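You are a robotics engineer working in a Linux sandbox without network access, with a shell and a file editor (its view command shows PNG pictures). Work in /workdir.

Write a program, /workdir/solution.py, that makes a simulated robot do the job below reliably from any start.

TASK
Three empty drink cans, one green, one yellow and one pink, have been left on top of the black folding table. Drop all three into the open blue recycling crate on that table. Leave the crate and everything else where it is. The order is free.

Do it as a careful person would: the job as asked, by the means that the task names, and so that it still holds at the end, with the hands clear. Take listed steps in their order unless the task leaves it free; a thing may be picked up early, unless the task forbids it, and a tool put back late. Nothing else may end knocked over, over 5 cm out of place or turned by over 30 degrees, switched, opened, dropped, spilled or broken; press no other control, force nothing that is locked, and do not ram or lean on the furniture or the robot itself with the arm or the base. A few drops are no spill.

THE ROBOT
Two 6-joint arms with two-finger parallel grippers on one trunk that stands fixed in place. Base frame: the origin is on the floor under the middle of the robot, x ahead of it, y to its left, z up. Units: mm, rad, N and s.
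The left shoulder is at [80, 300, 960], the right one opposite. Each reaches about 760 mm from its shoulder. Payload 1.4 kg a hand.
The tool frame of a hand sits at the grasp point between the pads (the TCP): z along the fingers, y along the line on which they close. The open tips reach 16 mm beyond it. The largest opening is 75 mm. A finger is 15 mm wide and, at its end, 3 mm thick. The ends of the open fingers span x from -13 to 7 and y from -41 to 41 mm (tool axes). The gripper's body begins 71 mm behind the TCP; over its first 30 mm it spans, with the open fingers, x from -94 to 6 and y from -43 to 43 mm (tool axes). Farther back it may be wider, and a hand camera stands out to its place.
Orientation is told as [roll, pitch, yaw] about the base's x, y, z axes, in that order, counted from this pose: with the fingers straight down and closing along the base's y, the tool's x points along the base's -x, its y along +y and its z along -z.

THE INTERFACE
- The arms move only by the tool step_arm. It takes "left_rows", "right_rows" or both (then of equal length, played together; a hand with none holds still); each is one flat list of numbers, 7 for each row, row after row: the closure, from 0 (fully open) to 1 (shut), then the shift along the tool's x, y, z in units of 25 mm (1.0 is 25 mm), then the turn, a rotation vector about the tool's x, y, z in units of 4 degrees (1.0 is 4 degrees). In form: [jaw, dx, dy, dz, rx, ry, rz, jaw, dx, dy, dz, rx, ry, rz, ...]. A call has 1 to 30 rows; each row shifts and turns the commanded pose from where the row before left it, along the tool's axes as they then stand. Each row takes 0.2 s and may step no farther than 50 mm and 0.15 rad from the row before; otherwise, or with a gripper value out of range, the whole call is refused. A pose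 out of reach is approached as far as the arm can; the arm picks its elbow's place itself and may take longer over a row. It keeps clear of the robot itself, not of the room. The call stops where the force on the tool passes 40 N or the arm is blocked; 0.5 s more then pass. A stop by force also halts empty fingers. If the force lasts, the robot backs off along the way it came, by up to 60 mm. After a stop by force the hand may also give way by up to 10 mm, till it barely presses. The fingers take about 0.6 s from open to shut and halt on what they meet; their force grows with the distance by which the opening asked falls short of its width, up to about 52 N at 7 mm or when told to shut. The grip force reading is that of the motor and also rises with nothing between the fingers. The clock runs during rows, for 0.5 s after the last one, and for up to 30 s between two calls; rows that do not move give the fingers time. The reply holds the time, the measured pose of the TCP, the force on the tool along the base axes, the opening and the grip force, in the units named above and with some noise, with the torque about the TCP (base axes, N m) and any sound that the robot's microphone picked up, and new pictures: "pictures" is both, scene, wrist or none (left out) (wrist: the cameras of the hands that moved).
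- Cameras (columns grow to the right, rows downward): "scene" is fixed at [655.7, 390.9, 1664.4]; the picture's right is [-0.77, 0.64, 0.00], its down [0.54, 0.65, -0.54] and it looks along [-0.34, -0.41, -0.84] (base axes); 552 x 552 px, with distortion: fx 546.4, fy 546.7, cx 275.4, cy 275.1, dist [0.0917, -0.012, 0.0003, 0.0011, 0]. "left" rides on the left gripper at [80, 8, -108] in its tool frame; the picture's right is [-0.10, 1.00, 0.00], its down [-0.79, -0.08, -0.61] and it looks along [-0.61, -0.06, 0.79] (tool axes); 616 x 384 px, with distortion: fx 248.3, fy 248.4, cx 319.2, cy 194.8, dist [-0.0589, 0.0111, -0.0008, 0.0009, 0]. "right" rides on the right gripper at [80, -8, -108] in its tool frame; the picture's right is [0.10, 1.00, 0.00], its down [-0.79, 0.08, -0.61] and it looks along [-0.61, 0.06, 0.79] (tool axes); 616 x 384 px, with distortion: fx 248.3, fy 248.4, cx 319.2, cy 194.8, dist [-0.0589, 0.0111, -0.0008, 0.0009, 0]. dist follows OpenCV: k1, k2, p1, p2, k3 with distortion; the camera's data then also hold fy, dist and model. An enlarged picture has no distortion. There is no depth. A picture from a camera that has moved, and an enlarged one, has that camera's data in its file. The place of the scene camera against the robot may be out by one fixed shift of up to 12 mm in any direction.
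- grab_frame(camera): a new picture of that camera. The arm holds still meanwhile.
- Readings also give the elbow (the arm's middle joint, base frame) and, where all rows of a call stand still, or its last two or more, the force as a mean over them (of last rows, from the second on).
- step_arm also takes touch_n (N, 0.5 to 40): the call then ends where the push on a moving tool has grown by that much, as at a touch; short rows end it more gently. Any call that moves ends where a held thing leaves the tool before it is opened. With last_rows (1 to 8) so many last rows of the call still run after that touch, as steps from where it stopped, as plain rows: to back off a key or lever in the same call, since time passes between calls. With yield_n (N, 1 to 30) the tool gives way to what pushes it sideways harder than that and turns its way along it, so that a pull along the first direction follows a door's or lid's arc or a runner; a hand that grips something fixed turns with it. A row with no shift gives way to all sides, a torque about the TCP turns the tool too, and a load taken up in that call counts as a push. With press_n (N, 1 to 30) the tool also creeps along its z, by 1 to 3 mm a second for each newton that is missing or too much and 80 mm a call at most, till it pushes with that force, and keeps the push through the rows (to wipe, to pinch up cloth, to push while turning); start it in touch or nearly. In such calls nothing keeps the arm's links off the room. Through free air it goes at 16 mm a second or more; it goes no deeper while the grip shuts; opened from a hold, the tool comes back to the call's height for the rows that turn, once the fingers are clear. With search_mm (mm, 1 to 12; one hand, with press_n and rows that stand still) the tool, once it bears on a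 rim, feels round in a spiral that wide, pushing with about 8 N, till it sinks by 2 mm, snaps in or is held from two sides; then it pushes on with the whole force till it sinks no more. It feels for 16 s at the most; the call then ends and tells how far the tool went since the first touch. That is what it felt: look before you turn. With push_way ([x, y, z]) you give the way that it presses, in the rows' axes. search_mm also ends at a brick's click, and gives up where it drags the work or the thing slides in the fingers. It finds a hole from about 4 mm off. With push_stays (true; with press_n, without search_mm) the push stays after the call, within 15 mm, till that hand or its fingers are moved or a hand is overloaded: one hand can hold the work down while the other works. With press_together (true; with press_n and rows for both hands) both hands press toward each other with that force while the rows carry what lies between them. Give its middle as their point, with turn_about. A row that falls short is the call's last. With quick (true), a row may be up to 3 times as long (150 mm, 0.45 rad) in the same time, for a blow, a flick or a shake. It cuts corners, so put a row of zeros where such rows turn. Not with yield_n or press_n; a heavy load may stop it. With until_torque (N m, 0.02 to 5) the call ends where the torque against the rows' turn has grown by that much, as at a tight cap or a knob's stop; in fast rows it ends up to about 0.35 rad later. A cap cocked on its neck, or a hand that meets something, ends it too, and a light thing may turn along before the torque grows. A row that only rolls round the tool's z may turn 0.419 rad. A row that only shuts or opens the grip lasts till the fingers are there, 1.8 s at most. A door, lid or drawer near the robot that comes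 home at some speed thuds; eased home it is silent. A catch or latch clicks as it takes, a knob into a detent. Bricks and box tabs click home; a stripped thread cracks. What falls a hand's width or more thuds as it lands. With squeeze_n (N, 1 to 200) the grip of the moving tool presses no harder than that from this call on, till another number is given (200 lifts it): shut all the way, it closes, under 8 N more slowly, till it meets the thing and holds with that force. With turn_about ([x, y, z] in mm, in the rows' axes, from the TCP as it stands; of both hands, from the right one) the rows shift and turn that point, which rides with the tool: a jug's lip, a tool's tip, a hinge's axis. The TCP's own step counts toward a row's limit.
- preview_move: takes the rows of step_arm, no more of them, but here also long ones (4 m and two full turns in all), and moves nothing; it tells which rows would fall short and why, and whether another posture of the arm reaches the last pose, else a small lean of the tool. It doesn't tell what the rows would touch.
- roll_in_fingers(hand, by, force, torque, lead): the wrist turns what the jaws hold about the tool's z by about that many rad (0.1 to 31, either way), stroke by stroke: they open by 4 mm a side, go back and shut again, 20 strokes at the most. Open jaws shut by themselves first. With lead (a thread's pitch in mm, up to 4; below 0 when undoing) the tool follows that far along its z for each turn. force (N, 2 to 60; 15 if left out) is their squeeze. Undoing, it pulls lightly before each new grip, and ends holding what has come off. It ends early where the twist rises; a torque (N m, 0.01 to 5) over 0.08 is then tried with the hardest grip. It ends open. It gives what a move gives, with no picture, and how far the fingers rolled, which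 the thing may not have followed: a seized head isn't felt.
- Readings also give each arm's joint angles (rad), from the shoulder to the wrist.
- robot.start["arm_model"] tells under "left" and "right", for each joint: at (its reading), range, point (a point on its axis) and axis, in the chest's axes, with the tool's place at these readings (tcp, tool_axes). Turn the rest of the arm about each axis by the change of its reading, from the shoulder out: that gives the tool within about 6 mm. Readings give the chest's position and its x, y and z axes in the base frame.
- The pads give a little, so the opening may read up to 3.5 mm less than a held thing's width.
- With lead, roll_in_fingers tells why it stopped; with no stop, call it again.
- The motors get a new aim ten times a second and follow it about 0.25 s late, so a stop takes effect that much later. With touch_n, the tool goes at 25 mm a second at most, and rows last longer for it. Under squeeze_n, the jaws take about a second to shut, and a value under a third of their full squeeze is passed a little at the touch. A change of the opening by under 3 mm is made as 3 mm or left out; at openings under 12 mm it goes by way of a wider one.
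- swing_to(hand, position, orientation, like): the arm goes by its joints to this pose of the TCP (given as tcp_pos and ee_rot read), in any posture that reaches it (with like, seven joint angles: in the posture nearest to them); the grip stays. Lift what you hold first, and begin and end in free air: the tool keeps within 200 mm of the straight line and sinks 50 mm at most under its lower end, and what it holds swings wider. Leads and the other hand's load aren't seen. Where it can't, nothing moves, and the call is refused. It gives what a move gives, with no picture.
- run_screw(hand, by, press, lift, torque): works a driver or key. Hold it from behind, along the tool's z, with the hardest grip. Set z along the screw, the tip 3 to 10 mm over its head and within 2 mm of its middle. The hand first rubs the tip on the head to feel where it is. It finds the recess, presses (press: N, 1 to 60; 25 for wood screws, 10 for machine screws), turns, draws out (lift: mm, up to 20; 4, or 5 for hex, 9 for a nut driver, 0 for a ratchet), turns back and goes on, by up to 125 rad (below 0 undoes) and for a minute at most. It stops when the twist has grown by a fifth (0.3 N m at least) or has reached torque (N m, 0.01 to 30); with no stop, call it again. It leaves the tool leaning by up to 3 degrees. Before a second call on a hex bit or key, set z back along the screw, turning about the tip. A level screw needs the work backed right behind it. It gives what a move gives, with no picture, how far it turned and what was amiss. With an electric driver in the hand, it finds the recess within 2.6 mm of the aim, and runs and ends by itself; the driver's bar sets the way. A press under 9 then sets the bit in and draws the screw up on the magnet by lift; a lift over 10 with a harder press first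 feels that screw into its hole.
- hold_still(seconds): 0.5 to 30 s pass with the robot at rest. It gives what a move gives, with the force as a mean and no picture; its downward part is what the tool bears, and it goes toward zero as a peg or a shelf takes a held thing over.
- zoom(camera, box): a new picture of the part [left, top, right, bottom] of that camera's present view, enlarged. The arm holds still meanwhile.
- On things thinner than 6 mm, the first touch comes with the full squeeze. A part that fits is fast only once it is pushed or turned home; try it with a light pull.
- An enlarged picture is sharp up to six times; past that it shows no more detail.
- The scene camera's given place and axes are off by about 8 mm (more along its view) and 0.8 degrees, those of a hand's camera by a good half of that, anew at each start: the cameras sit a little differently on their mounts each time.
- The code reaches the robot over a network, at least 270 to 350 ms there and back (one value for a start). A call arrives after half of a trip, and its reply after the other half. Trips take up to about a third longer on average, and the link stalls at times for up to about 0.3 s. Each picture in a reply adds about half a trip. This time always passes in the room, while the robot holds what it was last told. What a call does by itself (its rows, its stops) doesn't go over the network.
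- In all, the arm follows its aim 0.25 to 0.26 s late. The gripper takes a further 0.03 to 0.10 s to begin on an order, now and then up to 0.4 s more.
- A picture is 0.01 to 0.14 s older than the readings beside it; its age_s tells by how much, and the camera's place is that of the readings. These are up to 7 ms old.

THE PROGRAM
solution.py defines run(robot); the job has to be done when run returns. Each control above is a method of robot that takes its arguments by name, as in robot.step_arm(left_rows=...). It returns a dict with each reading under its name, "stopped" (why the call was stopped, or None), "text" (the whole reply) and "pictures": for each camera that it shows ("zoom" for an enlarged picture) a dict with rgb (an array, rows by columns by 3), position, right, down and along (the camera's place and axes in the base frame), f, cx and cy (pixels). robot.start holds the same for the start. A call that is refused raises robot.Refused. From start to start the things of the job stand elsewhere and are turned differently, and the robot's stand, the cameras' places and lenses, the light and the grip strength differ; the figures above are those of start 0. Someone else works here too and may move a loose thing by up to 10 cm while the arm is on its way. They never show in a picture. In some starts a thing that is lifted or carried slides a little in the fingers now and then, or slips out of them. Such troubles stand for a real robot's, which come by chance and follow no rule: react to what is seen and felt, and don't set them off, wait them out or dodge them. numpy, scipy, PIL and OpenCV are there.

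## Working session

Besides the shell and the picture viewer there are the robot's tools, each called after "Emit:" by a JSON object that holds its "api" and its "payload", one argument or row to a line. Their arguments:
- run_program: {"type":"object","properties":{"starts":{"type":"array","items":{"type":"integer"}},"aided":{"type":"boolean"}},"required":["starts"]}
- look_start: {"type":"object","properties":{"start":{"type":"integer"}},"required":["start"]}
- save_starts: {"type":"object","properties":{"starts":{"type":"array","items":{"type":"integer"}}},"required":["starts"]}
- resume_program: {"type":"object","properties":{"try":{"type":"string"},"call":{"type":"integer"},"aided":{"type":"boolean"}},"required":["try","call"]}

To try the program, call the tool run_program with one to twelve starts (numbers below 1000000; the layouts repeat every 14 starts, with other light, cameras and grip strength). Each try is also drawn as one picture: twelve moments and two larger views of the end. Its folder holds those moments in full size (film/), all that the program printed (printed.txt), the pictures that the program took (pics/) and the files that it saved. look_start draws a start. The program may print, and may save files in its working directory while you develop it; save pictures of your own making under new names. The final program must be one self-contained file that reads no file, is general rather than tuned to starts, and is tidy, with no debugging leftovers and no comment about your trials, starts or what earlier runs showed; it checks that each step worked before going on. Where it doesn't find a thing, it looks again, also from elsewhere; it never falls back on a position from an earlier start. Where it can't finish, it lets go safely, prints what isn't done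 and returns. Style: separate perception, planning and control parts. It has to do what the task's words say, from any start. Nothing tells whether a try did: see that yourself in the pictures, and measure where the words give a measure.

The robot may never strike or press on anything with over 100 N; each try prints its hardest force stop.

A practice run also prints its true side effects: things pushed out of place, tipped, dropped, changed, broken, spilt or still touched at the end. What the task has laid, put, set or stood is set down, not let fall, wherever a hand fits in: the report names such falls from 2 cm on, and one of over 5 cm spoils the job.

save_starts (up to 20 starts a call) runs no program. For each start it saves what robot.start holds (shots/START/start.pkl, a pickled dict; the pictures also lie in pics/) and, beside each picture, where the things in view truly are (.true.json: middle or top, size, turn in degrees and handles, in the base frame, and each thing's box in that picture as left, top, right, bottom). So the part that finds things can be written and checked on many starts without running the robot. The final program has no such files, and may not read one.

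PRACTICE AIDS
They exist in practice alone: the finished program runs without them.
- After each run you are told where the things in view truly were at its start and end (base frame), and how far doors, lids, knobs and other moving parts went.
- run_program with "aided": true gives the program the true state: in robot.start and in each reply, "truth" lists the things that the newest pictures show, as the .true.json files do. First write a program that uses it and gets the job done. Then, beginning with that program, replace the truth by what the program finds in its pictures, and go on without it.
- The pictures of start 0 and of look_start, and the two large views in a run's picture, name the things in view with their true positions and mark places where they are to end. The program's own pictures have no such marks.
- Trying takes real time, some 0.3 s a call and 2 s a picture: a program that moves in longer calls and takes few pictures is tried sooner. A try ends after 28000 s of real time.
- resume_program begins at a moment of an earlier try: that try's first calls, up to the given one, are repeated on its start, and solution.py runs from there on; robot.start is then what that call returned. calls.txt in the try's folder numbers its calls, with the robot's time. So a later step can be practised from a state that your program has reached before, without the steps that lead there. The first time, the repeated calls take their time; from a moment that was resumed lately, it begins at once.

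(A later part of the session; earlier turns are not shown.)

Emit:
{"api": "run_program", "payload": {
  "starts": [1,2,4,5,7,8,10,12,13,27,47,34],
  "aided": true
}}

```text
start 1: the program ran to its end; ended at 38 s after 20 calls; force stops 0; side effects: none; picture: runs/006_start1/film.png
truly, at the start (base frame, mm): empty can middle [382.0, -311.0, 805.0], turned 4.0 degrees; recycling crate top [483.0, 44.0, 744.0], turned 169.0 degrees; empty can middle [409.0, -199.0, 805.0], turned -79.0 degrees; empty can middle [362.0, 249.0, 801.0], turned -120.0 degrees; tray middle [385.0, -320.0, 750.0], turned -90.0 degrees; recycling crate middle [483.0, 44.0, 790.0], turned 169.0 degrees; jar middle [625.0, -300.0, 800.0], turned -90.0 degrees
truly, at the end (base frame, mm): empty can middle [382.0, -311.0, 805.0], turned 4.0 degrees; recycling crate top [483.0, 44.0, 744.0], turned 169.0 degrees; empty can middle [409.0, -199.0, 805.0], turned -79.0 degrees; empty can middle [362.0, 249.0, 801.0], turned -120.0 degrees; tray middle [385.0, -320.0, 750.0], turned -90.0 degrees; bunch of bananas middle [470.0, 480.0, 773.0], turned -90.0 degrees; jar middle [625.0, -300.0, 800.0], turned -90.0 degrees; recycling crate middle [483.0, 44.0, 790.0], turned 169.0 degrees
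truly, parts that move: kitchen trash can lid turns from 0 (shut) to 94 (open) degrees: -0 at the start, -0 to -0 on the way, -0 at the end

start 2: the program ran to its end; ended at 37 s after 20 calls; force stops 0; side effects: none; picture: runs/006_start2/film.png
truly, at the start (base frame, mm): empty can middle [359.0, -332.0, 805.0], turned -154.0 degrees; recycling crate top [510.0, 6.0, 744.0], turned 174.0 degrees; empty can middle [527.0, -255.0, 805.0], turned -121.0 degrees; empty can middle [377.0, 206.0, 801.0], turned -76.0 degrees; tray middle [441.0, -370.0, 750.0], turned -90.0 degrees; bunch of bananas middle [520.0, 430.0, 773.0], turned -90.0 degrees; recycling crate middle [510.0, 6.0, 790.0], turned 174.0 degrees
truly, at the end (base frame, mm): empty can middle [359.0, -332.0, 805.0], turned -154.0 degrees; recycling crate top [510.0, 6.0, 744.0], turned 174.0 degrees; empty can middle [527.0, -255.0, 805.0], turned -121.0 degrees; empty can middle [456.0, 233.0, 801.0], turned -94.0 degrees; tray middle [441.0, -370.0, 750.0], turned -90.0 degrees; bunch of bananas middle [520.0, 430.0, 773.0], turned -90.0 degrees
truly, parts that move: kitchen trash can lid turns from 0 (shut) to 94 (open) degrees: -0 at the start, -0 to -0 on the way, -0 at the end
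moved pink [377. 206. 801.] [428. 223. 801.] t 7.6 [344.8, 214.0, 907.6] [308.5, -269.5, 1097.2]
moved pink [428. 223. 801.] [456. 233. 801.] t 9.2 [396.4, 227.7, 887.6] [308.5, -269.5, 1097.3]

start 4: the program ran to its end; ended at 39 s after 20 calls; force stops 0; side effects: none; picture: runs/006_start4/film.png
truly, at the start (base frame, mm): empty can middle [413.0, -225.0, 805.0], turned 41.0 degrees; recycling crate top [523.0, 77.0, 744.0], turned -178.0 degrees; empty can middle [481.0, -332.0, 805.0], turned -56.0 degrees; empty can middle [337.0, 209.0, 801.0], turned 93.0 degrees; recycling crate middle [523.0, 77.0, 790.0], turned -178.0 degrees; tray middle [481.0, -320.0, 750.0], turned -90.0 degrees
truly, at the end (base frame, mm): empty can middle [413.0, -225.0, 805.0], turned 41.0 degrees; recycling crate top [523.0, 77.0, 744.0], turned -178.0 degrees; empty can middle [481.0, -332.0, 805.0], turned -56.0 degrees; empty can middle [337.0, 209.0, 801.0], turned 93.0 degrees; tray middle [481.0, -320.0, 750.0], turned -90.0 degrees; bunch of bananas middle [470.0, 480.0, 773.0], turned -90.0 degrees; recycling crate middle [523.0, 77.0, 790.0], turned -178.0 degrees
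pink 80 left t 8.5 cmd [304.9 219.6 904.5] err [ 4.3 -0.9  6.8] None []

start 5: the program ran to its end; ended at 39 s after 20 calls; force stops 0; side effects: none; picture: runs/006_start5/film.png
truly, at the start (base frame, mm): empty can middle [490.0, -320.0, 805.0], turned 133.0 degrees; recycling crate top [571.0, -41.0, 744.0], turned -82.0 degrees; empty can middle [631.0, -293.0, 805.0], turned 131.0 degrees; empty can middle [437.0, 156.0, 801.0], turned -176.0 degrees; bunch of bananas middle [520.0, 430.0, 773.0], turned -90.0 degrees
truly, at the end (base frame, mm): empty can middle [490.0, -320.0, 805.0], turned 133.0 degrees; recycling crate top [571.0, -41.0, 744.0], turned -82.0 degrees; empty can middle [631.0, -293.0, 805.0], turned 131.0 degrees; empty can middle [437.0, 156.0, 801.0], turned -176.0 degrees; bunch of bananas middle [520.0, 430.0, 773.0], turned -90.0 degrees; tray middle [569.0, -370.0, 750.0], turned -90.0 degrees
 right t 31.9 cmd [ 604.4 -293.3  963.1] err [-0.4  2.4 -9. ] None ["right hand out of reach, approached as far as the arm can: row 2 (row 2: the arm can't take that pose from this posture; short by 10.0 mm and 0.0 rad)"]

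start 7: the program ran to its end; ended at 38 s after 20 calls; force stops 0; side effects: none; picture: runs/006_start7/film.png
truly, at the start (base frame, mm): empty can middle [428.0, -271.0, 805.0], turned 93.0 degrees; recycling crate top [507.0, 64.0, 744.0], turned -2.0 degrees; empty can middle [573.0, -187.0, 805.0], turned 34.0 degrees; empty can middle [315.0, 235.0, 801.0], turned 133.0 degrees; bunch of bananas middle [470.0, 480.0, 773.0], turned -90.0 degrees; tray middle [512.0, -320.0, 750.0], turned -90.0 degrees; recycling crate middle [507.0, 64.0, 790.0], turned -2.0 degrees
truly, at the end (base frame, mm): empty can middle [428.0, -271.0, 805.0], turned 93.0 degrees; recycling crate top [507.0, 64.0, 744.0], turned -2.0 degrees; empty can middle [573.0, -187.0, 805.0], turned 34.0 degrees; empty can middle [315.0, 235.0, 801.0], turned 133.0 degrees; tray middle [512.0, -320.0, 750.0], turned -90.0 degrees; bunch of bananas middle [470.0, 480.0, 773.0], turned -90.0 degrees; recycling crate middle [507.0, 64.0, 790.0], turned -2.0 degrees
truly, parts that move: kitchen trash can lid turns from 0 (shut) to 94 (open) degrees: -0 at the start, -0 to -0 on the way, -0 at the end

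start 8: the program ran to its end; ended at 41 s after 20 calls; force stops 0; side effects: none; picture: runs/006_start8/film.png
truly, at the start (base frame, mm): empty can middle [462.0, -371.0, 805.0], turned 81.0 degrees; recycling crate top [571.0, -26.0, 744.0], turned 100.0 degrees; empty can middle [558.0, -276.0, 805.0], turned 171.0 degrees; empty can middle [367.0, 107.0, 801.0], turned -40.0 degrees; bunch of bananas middle [470.0, 430.0, 773.0], turned -90.0 degrees; tray middle [473.0, -370.0, 750.0], turned -90.0 degrees
truly, at the end (base frame, mm): empty can middle [462.0, -371.0, 805.0], turned 81.0 degrees; recycling crate top [571.0, -26.0, 744.0], turned 100.0 degrees; empty can middle [558.0, -276.0, 805.0], turned 171.0 degrees; empty can middle [367.0, 107.0, 801.0], turned -40.0 degrees; bunch of bananas middle [470.0, 430.0, 773.0], turned -90.0 degrees; tray middle [473.0, -370.0, 750.0], turned -90.0 degrees

start 10: the program ran to its end; ended at 39 s after 20 calls; force stops 0; side effects: none; picture: runs/006_start10/film.png
truly, at the start (base frame, mm): empty can middle [458.0, -229.0, 805.0], turned -52.0 degrees; recycling crate top [560.0, 27.0, 744.0], turned -177.0 degrees; empty can middle [586.0, -226.0, 805.0], turned 67.0 degrees; empty can middle [520.0, 224.0, 801.0], turned 16.0 degrees; bunch of bananas middle [570.0, 430.0, 773.0], turned -90.0 degrees; tray middle [530.0, -335.0, 750.0], turned -90.0 degrees
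truly, at the end (base frame, mm): empty can middle [458.0, -229.0, 805.0], turned -52.0 degrees; recycling crate top [560.0, 27.0, 744.0], turned -177.0 degrees; empty can middle [586.0, -226.0, 805.0], turned 67.0 degrees; empty can middle [520.0, 224.0, 801.0], turned 16.0 degrees; tray middle [530.0, -335.0, 750.0], turned -90.0 degrees

start 12: the program ran to its end; ended at 37 s after 20 calls; force stops 0; side effects: none; picture: runs/006_start12/film.png
truly, at the start (base frame, mm): empty can middle [439.0, -383.0, 805.0], turned -112.0 degrees; recycling crate top [416.0, -6.0, 744.0], turned 173.0 degrees; empty can middle [473.0, -260.0, 805.0], turned 156.0 degrees; empty can middle [448.0, 185.0, 801.0], turned -83.0 degrees; tray middle [430.0, -367.0, 750.0], turned -90.0 degrees; bunch of bananas middle [470.0, 480.0, 773.0], turned -90.0 degrees; recycling crate middle [416.0, -6.0, 790.0], turned 173.0 degrees; jar middle [670.0, -347.0, 800.0], turned -90.0 degrees
truly, at the end (base frame, mm): empty can middle [439.0, -383.0, 805.0], turned -112.0 degrees; recycling crate top [416.0, -6.0, 744.0], turned 173.0 degrees; empty can middle [473.0, -260.0, 805.0], turned 156.0 degrees; empty can middle [448.0, 185.0, 801.0], turned -83.0 degrees; tray middle [430.0, -367.0, 750.0], turned -90.0 degrees; bunch of bananas middle [470.0, 480.0, 773.0], turned -90.0 degrees; recycling crate middle [416.0, -6.0, 790.0], turned 173.0 degrees

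start 13: the program ran to its end; ended at 40 s after 20 calls; force stops 0; side effects: none; picture: runs/006_start13/film.png
truly, at the start (base frame, mm): empty can middle [452.0, -275.0, 805.0], turned 70.0 degrees; recycling crate top [533.0, 19.0, 744.0], turned -164.0 degrees; empty can middle [558.0, -273.0, 805.0], turned 140.0 degrees; empty can middle [535.0, 252.0, 801.0], turned 161.0 degrees; bunch of bananas middle [570.0, 430.0, 773.0], turned -90.0 degrees; tray middle [530.0, -331.0, 750.0], turned -90.0 degrees; recycling crate middle [533.0, 19.0, 790.0], turned -164.0 degrees
truly, at the end (base frame, mm): empty can middle [489.0, -228.0, 805.0], turned 74.0 degrees; recycling crate top [533.0, 19.0, 744.0], turned -164.0 degrees; empty can middle [558.0, -273.0, 805.0], turned 140.0 degrees; empty can middle [535.0, 252.0, 801.0], turned 161.0 degrees; tray middle [530.0, -331.0, 750.0], turned -90.0 degrees; bunch of bananas middle [570.0, 430.0, 773.0], turned -90.0 degrees
 left t 11.8 cmd [508.5 254.7 959.1] err [-0.7  0.1 -9.4] None []
moved green [ 452. -275.  805.] [ 488. -229.  805.] t 22.5 [314.8, 272.2, 1096.4] [421.3, -276.9, 914.7]
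yellow 80 right t 29.1 cmd [ 524.2 -274.8  908.5] err [2.9 2.6 7.8] None []
 right t 32.3 cmd [ 531.4 -274.4  963.1] err [ -0.4   1.7 -10. ] None []

start 27: the program ran to its end; ended at 39 s after 20 calls; force stops 0; side effects: none; picture: runs/006_start27/film.png
truly, at the start (base frame, mm): empty can middle [452.0, -275.0, 805.0], turned 70.0 degrees; recycling crate top [533.0, 19.0, 744.0], turned -164.0 degrees; empty can middle [558.0, -273.0, 805.0], turned 140.0 degrees; empty can middle [535.0, 252.0, 801.0], turned 161.0 degrees; bunch of bananas middle [570.0, 430.0, 773.0], turned -90.0 degrees; tray middle [530.0, -331.0, 750.0], turned -90.0 degrees; recycling crate middle [533.0, 19.0, 790.0], turned -164.0 degrees
truly, at the end (base frame, mm): empty can middle [452.0, -275.0, 805.0], turned 70.0 degrees; recycling crate top [533.0, 19.0, 744.0], turned -164.0 degrees; empty can middle [558.0, -273.0, 805.0], turned 140.0 degrees; empty can middle [535.0, 252.0, 801.0], turned 161.0 degrees; tray middle [530.0, -331.0, 750.0], turned -90.0 degrees; bunch of bananas middle [570.0, 430.0, 773.0], turned -90.0 degrees
 left t 11.4 cmd [508.5 254.7 959.1] err [-1.3 -0.3 -8.6] None []
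crate far left t 13.4 cmd [ 404.    95.6 1005. ] err [-0.2 -0.3 -8.2] None []
yellow 80 right t 28.1 cmd [ 524.2 -274.8  908.5] err [0.4 1.8 8.3] None []
 right t 31.1 cmd [ 531.4 -274.4  963.1] err [-1.9  1.8 -9.1] None []

start 47: the program ran to its end; ended at 39 s after 20 calls; force stops 0; side effects: none; picture: runs/006_start47/film.png
truly, at the start (base frame, mm): empty can middle [490.0, -320.0, 805.0], turned 133.0 degrees; recycling crate top [571.0, -41.0, 744.0], turned -82.0 degrees; empty can middle [631.0, -293.0, 805.0], turned 131.0 degrees; empty can middle [437.0, 156.0, 801.0], turned -176.0 degrees; bunch of bananas middle [520.0, 430.0, 773.0], turned -90.0 degrees
truly, at the end (base frame, mm): empty can middle [490.0, -320.0, 805.0], turned 133.0 degrees; recycling crate top [571.0, -41.0, 744.0], turned -82.0 degrees; empty can middle [631.0, -293.0, 805.0], turned 131.0 degrees; empty can middle [437.0, 156.0, 801.0], turned -176.0 degrees; bunch of bananas middle [520.0, 430.0, 773.0], turned -90.0 degrees
 right t 31.6 cmd [ 604.4 -293.3  963.1] err [ -2.1   1.7 -12.8] None ["right hand out of reach, approached as far as the arm can: row 2 (row 2: the arm can't take that pose from this posture; short by 9.0 mm and 0.0 rad)"]

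start 34: the program ran to its end; ended at 40 s after 20 calls; force stops 0; side effects: none; picture: runs/006_start34/film.png
truly, at the start (base frame, mm): empty can middle [501.0, -269.0, 805.0], turned 54.0 degrees; recycling crate top [478.0, 21.0, 744.0], turned 168.0 degrees; empty can middle [609.0, -247.0, 805.0], turned 38.0 degrees; empty can middle [449.0, 262.0, 801.0], turned 138.0 degrees; bunch of bananas middle [470.0, 480.0, 773.0], turned -90.0 degrees; recycling crate middle [478.0, 21.0, 790.0], turned 168.0 degrees; tray middle [523.0, -320.0, 750.0], turned -90.0 degrees
truly, at the end (base frame, mm): empty can middle [501.0, -269.0, 805.0], turned 54.0 degrees; recycling crate top [478.0, 21.0, 744.0], turned 168.0 degrees; empty can middle [609.0, -247.0, 805.0], turned 38.0 degrees; empty can middle [449.0, 262.0, 801.0], turned 138.0 degrees; tray middle [523.0, -320.0, 750.0], turned -90.0 degrees; bunch of bananas middle [470.0, 480.0, 773.0], turned -90.0 degrees; recycling crate middle [478.0, 21.0, 790.0], turned 168.0 degrees
```

```bash
cd /workdir; python3 -c "
import pickle,glob
from PIL import Image,ImageDraw
def sheet(sel,out,cols=4,sc=0.75):
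    ims=[]
    for d in sorted(glob.glob('runs/006_*')):
        for tag,h,p,R,r in pickle.load(open(d+'/log.pkl','rb')):
            if sel(d,tag,h):
                im=Image.fromarray(r['pictures'][h]['rgb']).resize((int(616*sc),int(384*sc)),Image.LANCZOS)
                ImageDraw.Draw(im).text((3,3),d[9:]+' '+tag+' '+h,fill=(255,255,0));ims.append(im)
    w,h=ims[0].size
    W=Image.new('RGB',(w*cols,h*((len(ims)+cols-1)//cols)))
    for j,im in enumerate(ims): W.paste(im,(w*(j%cols),h*(j//cols)))
    W.save(out)
sheet(lambda d,t,h:(t=='survey' and d.split('start')[1] in('1','5','7','8','47','12')) or (t in('crate','crate far') and d.split('start')[1] in('4','5')),'tmp/a.png')
"
```

```text
(no output)
```

View /workdir/tmp/a.png

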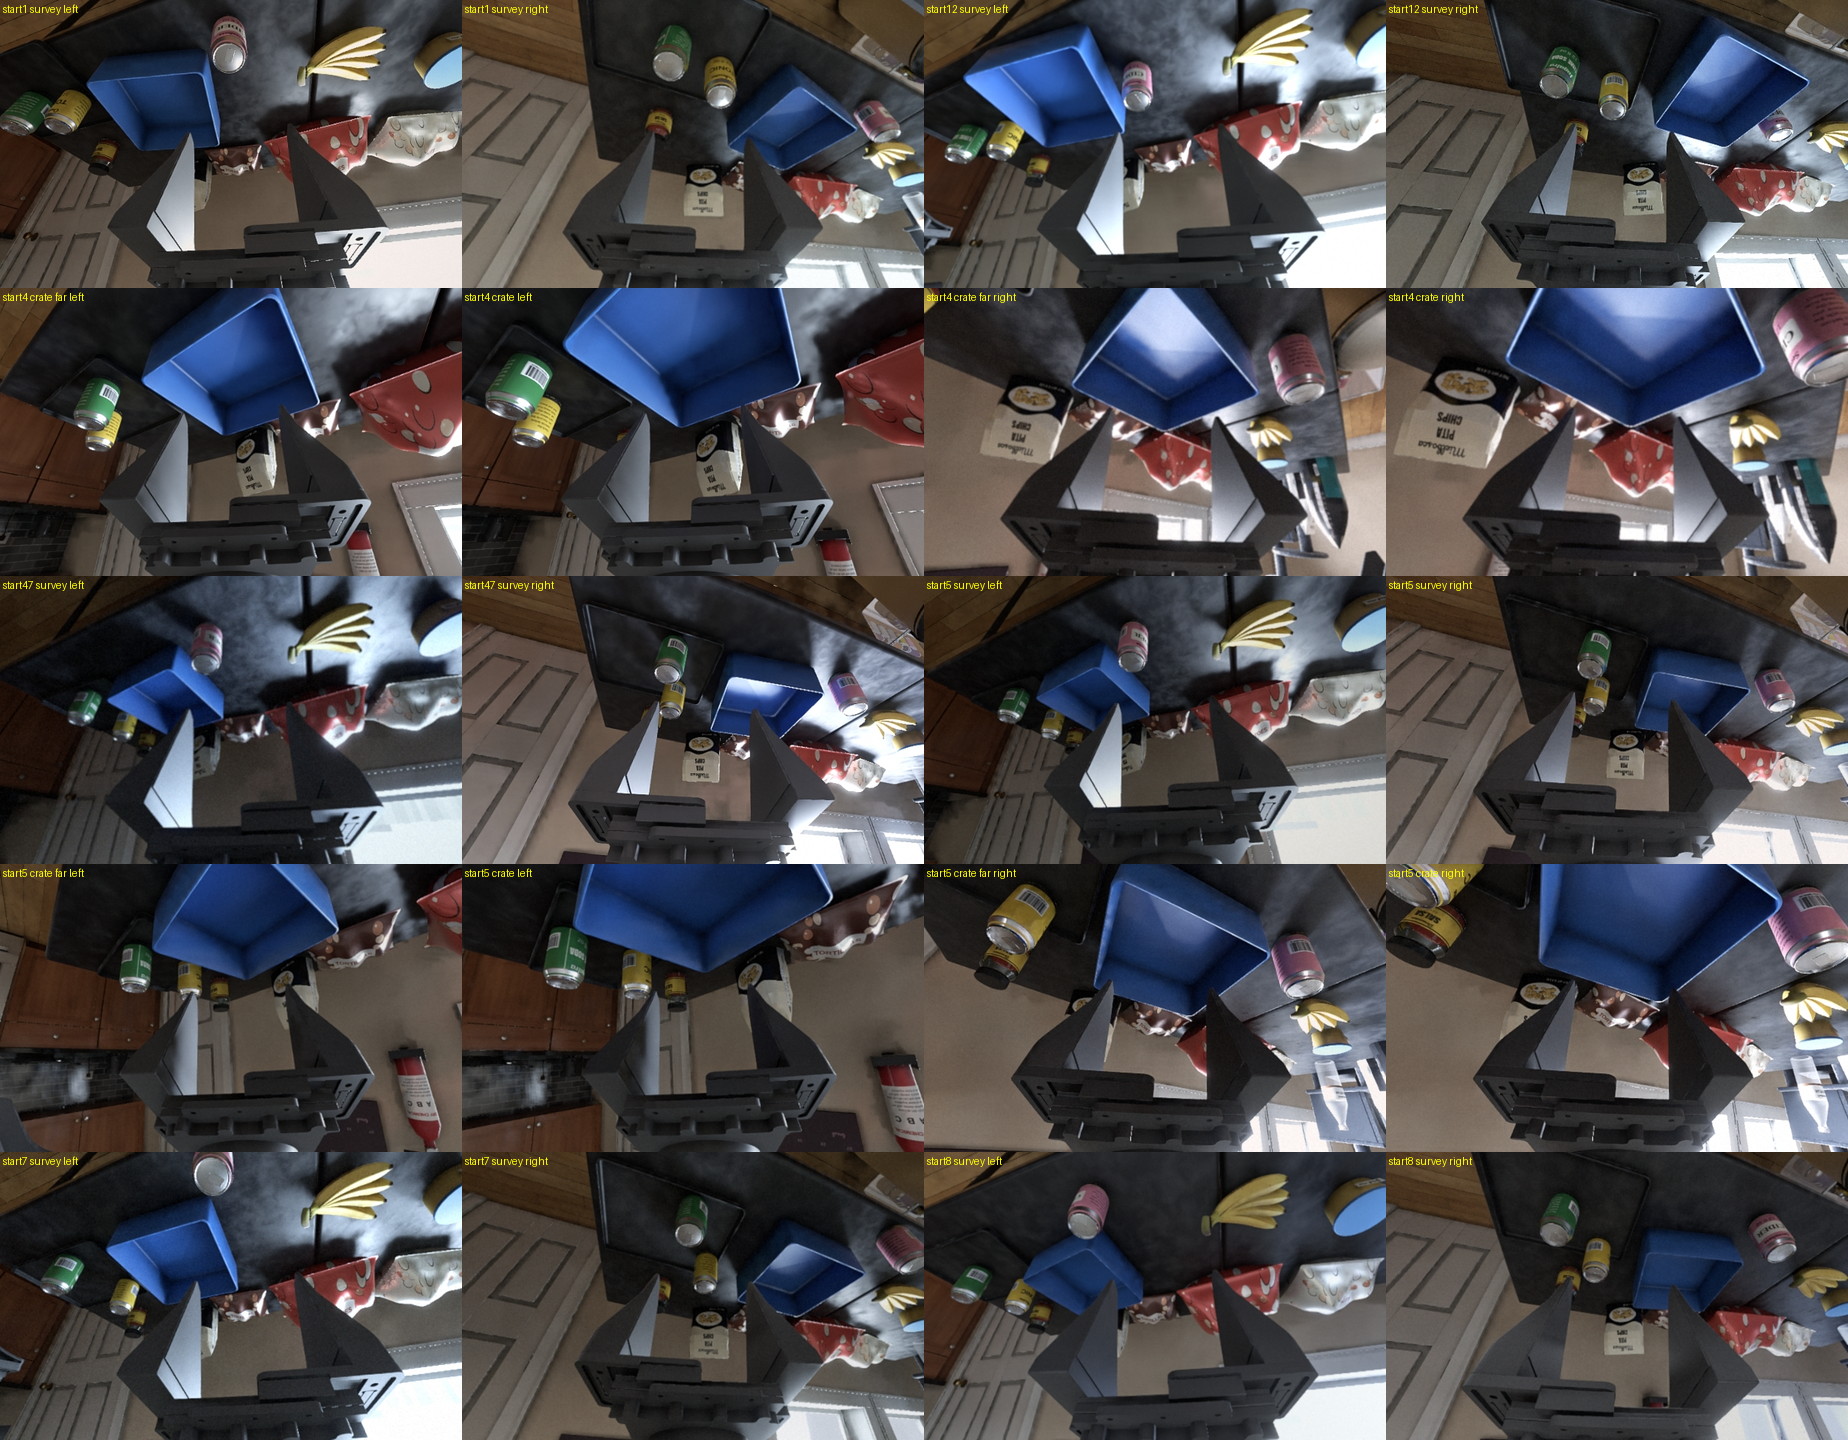

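```bash
cd /workdir/tmp; cat > fing.py <<'EOF'
import pickle,glob,numpy as np,cv2
from scipy.spatial.transform import Rotation as Rot
from scipy.optimize import least_squares
from scipy.ndimage import map_coordinates
R0=np.diag([-1.,1,-1])
def pose(r,h): return np.array(r[h+'_tcp_pos']), Rot.from_euler('xyz',r[h+'_ee_rot']).as_matrix()@R0
def tensor(rgb):
    im=np.sqrt(cv2.GaussianBlur(rgb.astype(np.float32),(0,0),0.8)+4)
    gx,gy=cv2.Sobel(im,-1,1,0)/8,cv2.Sobel(im,-1,0,1)/8
    T=np.stack([(gx*gx).sum(2),(gx*gy).sum(2),(gy*gy).sum(2)],-1)
    return T/(np.sqrt(T[...,0]+T[...,2])+0.1)[...,None]**1.3
sets=[]
for d in sorted(glob.glob('../runs/006_*'))+['../runs/002_start0']:
    L=pickle.load(open(d+'/log.pkl','rb'))
    for h in ('left','right'):
        rs=[l[4] for l in L if h in l[4].get('pictures',{}) and l[4][h+'_opening']>74]
        T=np.mean([tensor(r['pictures'][h]['rgb']) for r in rs],0)
        ms=[]
        for r in rs:
            p,R=pose(r,h);P=r['pictures'][h]
            ms.append(np.c_[R.T@(P['position']-p),R.T@P['right'],R.T@P['down'],R.T@P['along']])
        m=np.mean(ms,0)
        sets.append((d,h,T,m[:,0],Rot.from_matrix(m[:,1:]).as_matrix()))
P=r['pictures'][h]
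K=np.array([[P['f'],0,P['cx']],[0,P['fy'],P['cy']],[0,0,1]]);D=P['dist']
def proj(X,pos,A):
    c=(X-pos)@A;x,y=c[...,0]/c[...,2],c[...,1]/c[...,2];r2=x*x+y*y;k=1+r2*(D[0]+r2*D[1])
    return np.stack([K[0,0]*(x*k+2*D[2]*x*y+D[3]*(r2+2*x*x))+K[0,2],K[1,1]*(y*k+D[2]*(r2+2*y*y)+2*D[3]*x*y)+K[1,2]],-1)
def back(uv,pos,A,ax,val):
    n=cv2.undistortPoints(np.array([[uv]],float),K,D)[0,0];d=A@np.r_[n,1]
    return pos+d*(val-pos[ax])/d[ax]
if __name__=='__main__':
    pickle.dump((sets,K,D),open('sets.pkl','wb'))
    for s in sets[:4]: print(s[1],s[3].round(2),s[4].T.round(4).tolist())
    d,h,T,pos,A=sets[-2]
    c=lambda X,Y:((X+.5)/3-.5+80,(Y+.5)/3-.5+140)
    for dy in (-2,0,2,4,-4):
        p=pos+[0,dy,0]
        print(dy,back(c(540,97),p,A,1,-38).round(1),back(c(924,66),p,A,1,38).round(1),'|',back(c(553,140),p,A,1,-37.5).round(1),back(c(918,105),p,A,1,37.5).round(1),'|',back(c(552,450),p,A,1,-37.5).round(1),back(c(963,425),p,A,1,37.5).round(1),'|',back(c(405,395),p,A,1,-37.5).round(1),back(c(1075,348),p,A,1,37.5).round(1))
    for xy in [(465,185),(250,398),(222,450),(1003,150),(1213,312),(1315,458),(755,455),(963,430),(375,442)]:
        print(xy,back(c(*xy),pos,A,0,6).round(1))
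EOF
python3 fing.py
```

```text
left [  79.62    8.07 -107.76] [[-0.0986, 0.9951, 0.0001], [-0.787, -0.0779, -0.6121], [-0.6091, -0.0604, 0.7908]]
right [  79.67   -7.1  -108.14] [[0.0965, 0.9953, -0.0], [-0.787, 0.0763, -0.6122], [-0.6093, 0.0591, 0.7907]]
left [  79.44    7.91 -107.53] [[-0.0969, 0.9953, 0.0001], [-0.7869, -0.0766, -0.6123], [-0.6094, -0.0594, 0.7906]]
right [  79.11   -7.12 -107.83] [[0.098, 0.9952, -0.0004], [-0.7869, 0.0773, -0.6122], [-0.6092, 0.0603, 0.7907]]
-2 [  2.5 -38.   19.4] [ 4.1 38.  16.3] | [ -7.5 -37.5  18.3] [-5.  37.5 16.6] | [-43.  -37.5 -31.6] [-39.8  37.5 -33.1] | [ 10.4 -37.5 -56.8] [ 13.   37.5 -57.9]
0 [ -1.  -38.   25.2] [ 8.8 38.   8.5] | [-11.5 -37.5  24.1] [ 0.3 37.5  8.8] | [-48.7 -37.5 -28.1] [-32.3  37.5 -37.9] | [  7.2 -37.5 -54.4] [ 17.3  37.5 -61. ]
2 [ -4.5 -38.   30.9] [13.5 38.   0.8] | [-15.5 -37.5  29.9] [ 5.7 37.5  0.9] | [-54.3 -37.5 -24.6] [-24.7  37.5 -42.6] | [  4.  -37.5 -52.1] [ 21.5  37.5 -64.2]
4 [ -8.  -38.   36.7] [18.3 38.  -6.9] | [-19.5 -37.5  35.7] [11.1 37.5 -7. ] | [-60.  -37.5 -21.1] [-17.1  37.5 -47.3] | [  0.8 -37.5 -49.8] [ 25.7  37.5 -67.3]
-4 [  6.  -38.   13.6] [-0.6 38.  24. ] | [ -3.5 -37.5  12.5] [-10.4  37.5  24.5] | [-37.4 -37.5 -35.1] [-47.4  37.5 -28.4] | [ 13.6 -37.5 -59.1] [  8.8  37.5 -54.7]
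(465, 185) [  6.  -41.9 -12.2]
(250, 398) [  6.  -59.4 -53. ]
(222, 450) [  6.  -59.3 -60.4]
(1003, 150) [  6.   45.8 -14. ]
(1213, 312) [  6.   61.  -48.9]
(1315, 458) [  6.   61.6 -68.5]
(755, 455) [  6.    4.6 -63.8]
(963, 430) [  6.   27.3 -62.3]
(375, 442) [  6.  -39.8 -60. ]
```

```bash
cd /workdir/tmp; cat > fing2.py <<'EOF'
from fing import *
import itertools
def segs(v):
    A=[v[0],37.5,v[1]];B=[v[2],37.5,-30];T=[v[3],v[4],14];K1=[v[5],v[6],v[7]];K2=[v[8],v[9],-47];C=[v[10],37.5,8];Dn=[v[11],37.5,-52]
    S=[]
    for s in (1,-1):
        m=np.array([1,s,1])
        S+=[(m*A,m*B,14),(m*T,m*K1,6),(m*K1,m*K2,10),(m*C,m*Dn,8)]
    S+=[([v[12],-57,v[13]],[v[12],-42,v[13]],5),([v[14],8,v[15]],[v[14],25,v[15]],5)]
    return S
def pts(v,h):
    X=[];Tn=[]
    for a,b,n in segs(v):
        a,b=np.array(a,float),np.array(b,float)
        for t in (np.arange(n)+.5)/n: X.append(a+t*(b-a));Tn.append((b-a)/np.linalg.norm(b-a))
    m=np.array([1,1 if h=='left' else -1,1])
    return np.array(X)*m,np.array(Tn)*m
v=np.array([-6,16.5,-42,5,39.5,6,44,-13,6,59,5,11,6,-60,6,-62.5])
def resp(T,uv,n):
    s=[map_coordinates(T[...,k],[uv[...,1],uv[...,0]],order=1,mode='nearest') for k in range(3)]
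    return s[0]*n[...,0]**2+2*s[1]*n[...,0]*n[...,1]+s[2]*n[...,1]**2
def cam(S,c): return S[3]+c[:3],Rot.from_rotvec(c[3:]).as_matrix()@S[4]
def normals(X,Tn,pos,A):
    uv=proj(X,pos,A);t=proj(X+Tn,pos,A)-uv;t/=np.linalg.norm(t,axis=-1,keepdims=True)
    return uv,np.stack([-t[...,1],t[...,0]],-1)
C=[]
g=np.array(list(itertools.product(np.arange(-12,12.1,1.5),repeat=3)))
for S in sets:
    X,Tn=pts(v,S[1]);uv,n=normals(X,Tn,S[3],S[4])
    Tb=cv2.GaussianBlur(S[2],(0,0),1.5)
    sc=resp(Tb,proj(X[None]-g[:,None],S[3],S[4]),n).mean(1)
    C.append(np.r_[g[sc.argmax()],0,0,0])
C=np.array(C);v0=v.copy()
for rng in (5,4,3,2,2,2):
    obs=[]
    for S,c in zip(sets,C):
        X,Tn=pts(v,S[1]);uv,n=normals(X,Tn,*cam(S,c))
        o=np.arange(-rng,rng+.01,.25)
        r=resp(S[2],uv[:,None]+o[None,:,None]*n[:,None],n[:,None])
        w=np.maximum(r-0.6*r.max(1,keepdims=True),0)*(np.abs(o[None]-o[r.argmax(1)][:,None])<2)
        off=(w*o).sum(1)/w.sum(1)
        obs.append((uv+off[:,None]*n,n))
    def res(x):
        v=x[:16];C=x[16:].reshape(-1,6);out=[(v-v0)/20]
        PP={h:pts(v,h)[0] for h in('left','right')}
        for S,c,(q,n) in zip(sets,C,obs):
            out+=[((proj(PP[S[1]],*cam(S,c))-q)*n).sum(1)/0.5,c[:3]/4,c[3:]/np.radians(.35)]
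        return np.concatenate(out)
    s=least_squares(res,np.r_[v,C.ravel()],loss='soft_l1',x_scale='jac',max_nfev=8)
    v=s.x[:16];C=s.x[16:].reshape(-1,6)
    print(rng,s.cost,v.round(1))
for S,c,(q,n) in zip(sets,C,obs):
    e=((proj(pts(v,S[1])[0],*cam(S,c))-q)*n).sum(1)
    print(S[0][-8:],S[1],c[:3].round(1),np.degrees(c[3:]).round(2),np.median(abs(e)).round(2),(abs(e)>1).sum())
print(C.mean(0),C.std(0))
for a,b,n in segs(v): print(np.round(a,1),np.round(b,1))
pickle.dump((v,C),open('fit.pkl','wb'))
ims=[]
for j in (0,3,8,13):
    S=sets[j];im=np.clip(np.sqrt(S[2][...,0]+S[2][...,2])*300,0,255).astype(np.uint8)
    im=cv2.cvtColor(cv2.resize(im[140:340,110:540],None,fx=2,fy=2),cv2.COLOR_GRAY2BGR)
    for p in proj(pts(v,S[1])[0],*cam(S,C[j])): cv2.circle(im,(int(round((p[0]-110+.5)*2-.5)),int(round((p[1]-140+.5)*2-.5))),2,(0,0,255),-1)
    ims.append(im)
cv2.imwrite('a.png',np.vstack([np.hstack(ims[:2]),np.hstack(ims[2:])]))
EOF
time python3 fing2.py
```

```text
5 1381.44933834112 [ -7.7  19.2 -41.    4.4  40.1   6.5  43.9 -13.    6.4  58.2   4.7  10.1
   5.4 -60.2   6.2 -62.5]
4 792.1335945231738 [ -8.6  15.8 -39.6   3.5  41.3   8.4  43.  -16.1  10.9  53.2   4.8  10.6
   6.7 -61.8   7.5 -64.5]
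3 460.12271819227556 [-12.8   8.7 -38.8   4.4  40.6   8.   43.1 -16.3  10.2  53.4   4.5  10.5
   6.4 -62.8   7.5 -65.6]
2 370.6138227844985 [ -4.2  22.4 -38.6   4.8  40.3   7.9  43.1 -16.2  10.3  53.3   4.5  10.5
   6.3 -62.7   7.3 -65.5]
2 497.4234825748759 [ -9.8  11.1 -39.5   4.9  40.3   7.8  43.2 -15.9  10.   53.6   4.6  10.5
   6.9 -63.1   7.6 -65.6]
2 382.11464841037025 [ -2.3  24.  -38.8   4.9  40.3   7.9  43.1 -16.1  10.3  53.3   4.5  10.5
   6.3 -62.7   7.3 -65.4]
6_start1 left [ 0.9 -0.4  2.1] [-0.61 -0.22  0.16] 0.17 0
6_start1 right [ 7.1  0.3 -1.2] [0.36 0.41 0.05] 0.14 0
_start10 left [-1.9 -1.7  8.2] [-0.15  0.13  0.47] 0.12 0
_start10 right [ 6.7 -2.9 -5.9] [1.07 0.73 0.69] 0.18 0
_start12 left [-0.2 -2.6  4. ] [ 0.3  -0.13  0.38] 0.17 0
_start12 right [ 3.9  4.1 -2.2] [ 0.86 -0.2  -0.04] 0.23 1
_start13 left [ 4.1  4.4 -1.3] [-0.14 -0.4   0.24] 0.23 0
_start13 right [-2.4 -1.2 -2.2] [ 0.57 -0.07 -0.17] 0.14 0
6_start2 left [-0.1 -0.3 -1.4] [-0.09  0.24  0.94] 0.2 0
6_start2 right [ 1.2 -1.   3.8] [ 0.41  0.42 -0.13] 0.15 0
_start27 left [-1.2 -2.8  2.1] [ 0.35 -0.5   0.39] 0.16 0
_start27 right [-0.6  1.9  1. ] [ 0.29 -0.3   0.49] 0.16 0
_start34 left [-2.6 -0.1 -1.2] [-0.24  0.3   0.24] 0.17 2
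_start34 right [-0.8  6.4  0.9] [ 0.04  0.09 -0.37] 0.19 2
6_start4 left [-2.2  4.7 -4.1] [-0.6  -0.22 -0.12] 0.19 0
6_start4 right [-5.   1.6  5.7] [ 0.8  -0.03  0.44] 0.21 0
_start47 left [1.2 1.5 1.7] [ 0.18  0.31 -0.08] 0.19 2
_start47 right [ 3.1 -3.1 -0.9] [ 0.58 -0.12  0.24] 0.21 0
6_start5 left [ 2.8  0.5 -7.8] [ 0.08 -0.28  0.04] 0.19 0
6_start5 right [-2.4  4.3 -2. ] [ 0.53 -0.57  0.45] 0.22 0
6_start7 left [-2.  -5.3  0.9] [-0.33  0.16  0.14] 0.16 0
6_start7 right [  6.1   0.3 -13.5] [0.86 0.94 0.31] 0.17 0
6_start8 left [-3.5 -0.6  1.6] [-0.29 -0.44  0.02] 0.24 0
6_start8 right [-2.   3.9  4.7] [-0.09  0.59  0.27] 0.18 0
2_start0 left [ 0.3 -2.  -2.8] [-0.02  0.12  0.02] 0.19 0
2_start0 right [-3.6  2.5  7.6] [ 0.45 -0.16  0.02] 0.14 0
[ 0.26423364  0.48604884 -0.09475512  0.00347258  0.00053833  0.00341168] [3.22449331 2.84971401 4.59780897 0.00768792 0.00656271 0.00499345]
[-2.3 37.5 24. ] [-38.8  37.5 -30. ]
[ 4.9 40.3 14. ] [  7.9  43.1 -16.1]
[  7.9  43.1 -16.1] [ 10.3  53.3 -47. ]
[ 4.5 37.5  8. ] [ 10.5  37.5 -52. ]
[ -2.3 -37.5  24. ] [-38.8 -37.5 -30. ]
[  4.9 -40.3  14. ] [  7.9 -43.1 -16.1]
[  7.9 -43.1 -16.1] [ 10.3 -53.3 -47. ]
[  4.5 -37.5   8. ] [ 10.5 -37.5 -52. ]
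[  6.3 -57.  -62.7] [  6.3 -42.  -62.7]
[  7.3   8.  -65.4] [  7.3  25.  -65.4]
real	0m32.996s
user	0m31.917s
sys	0m0.383s
```

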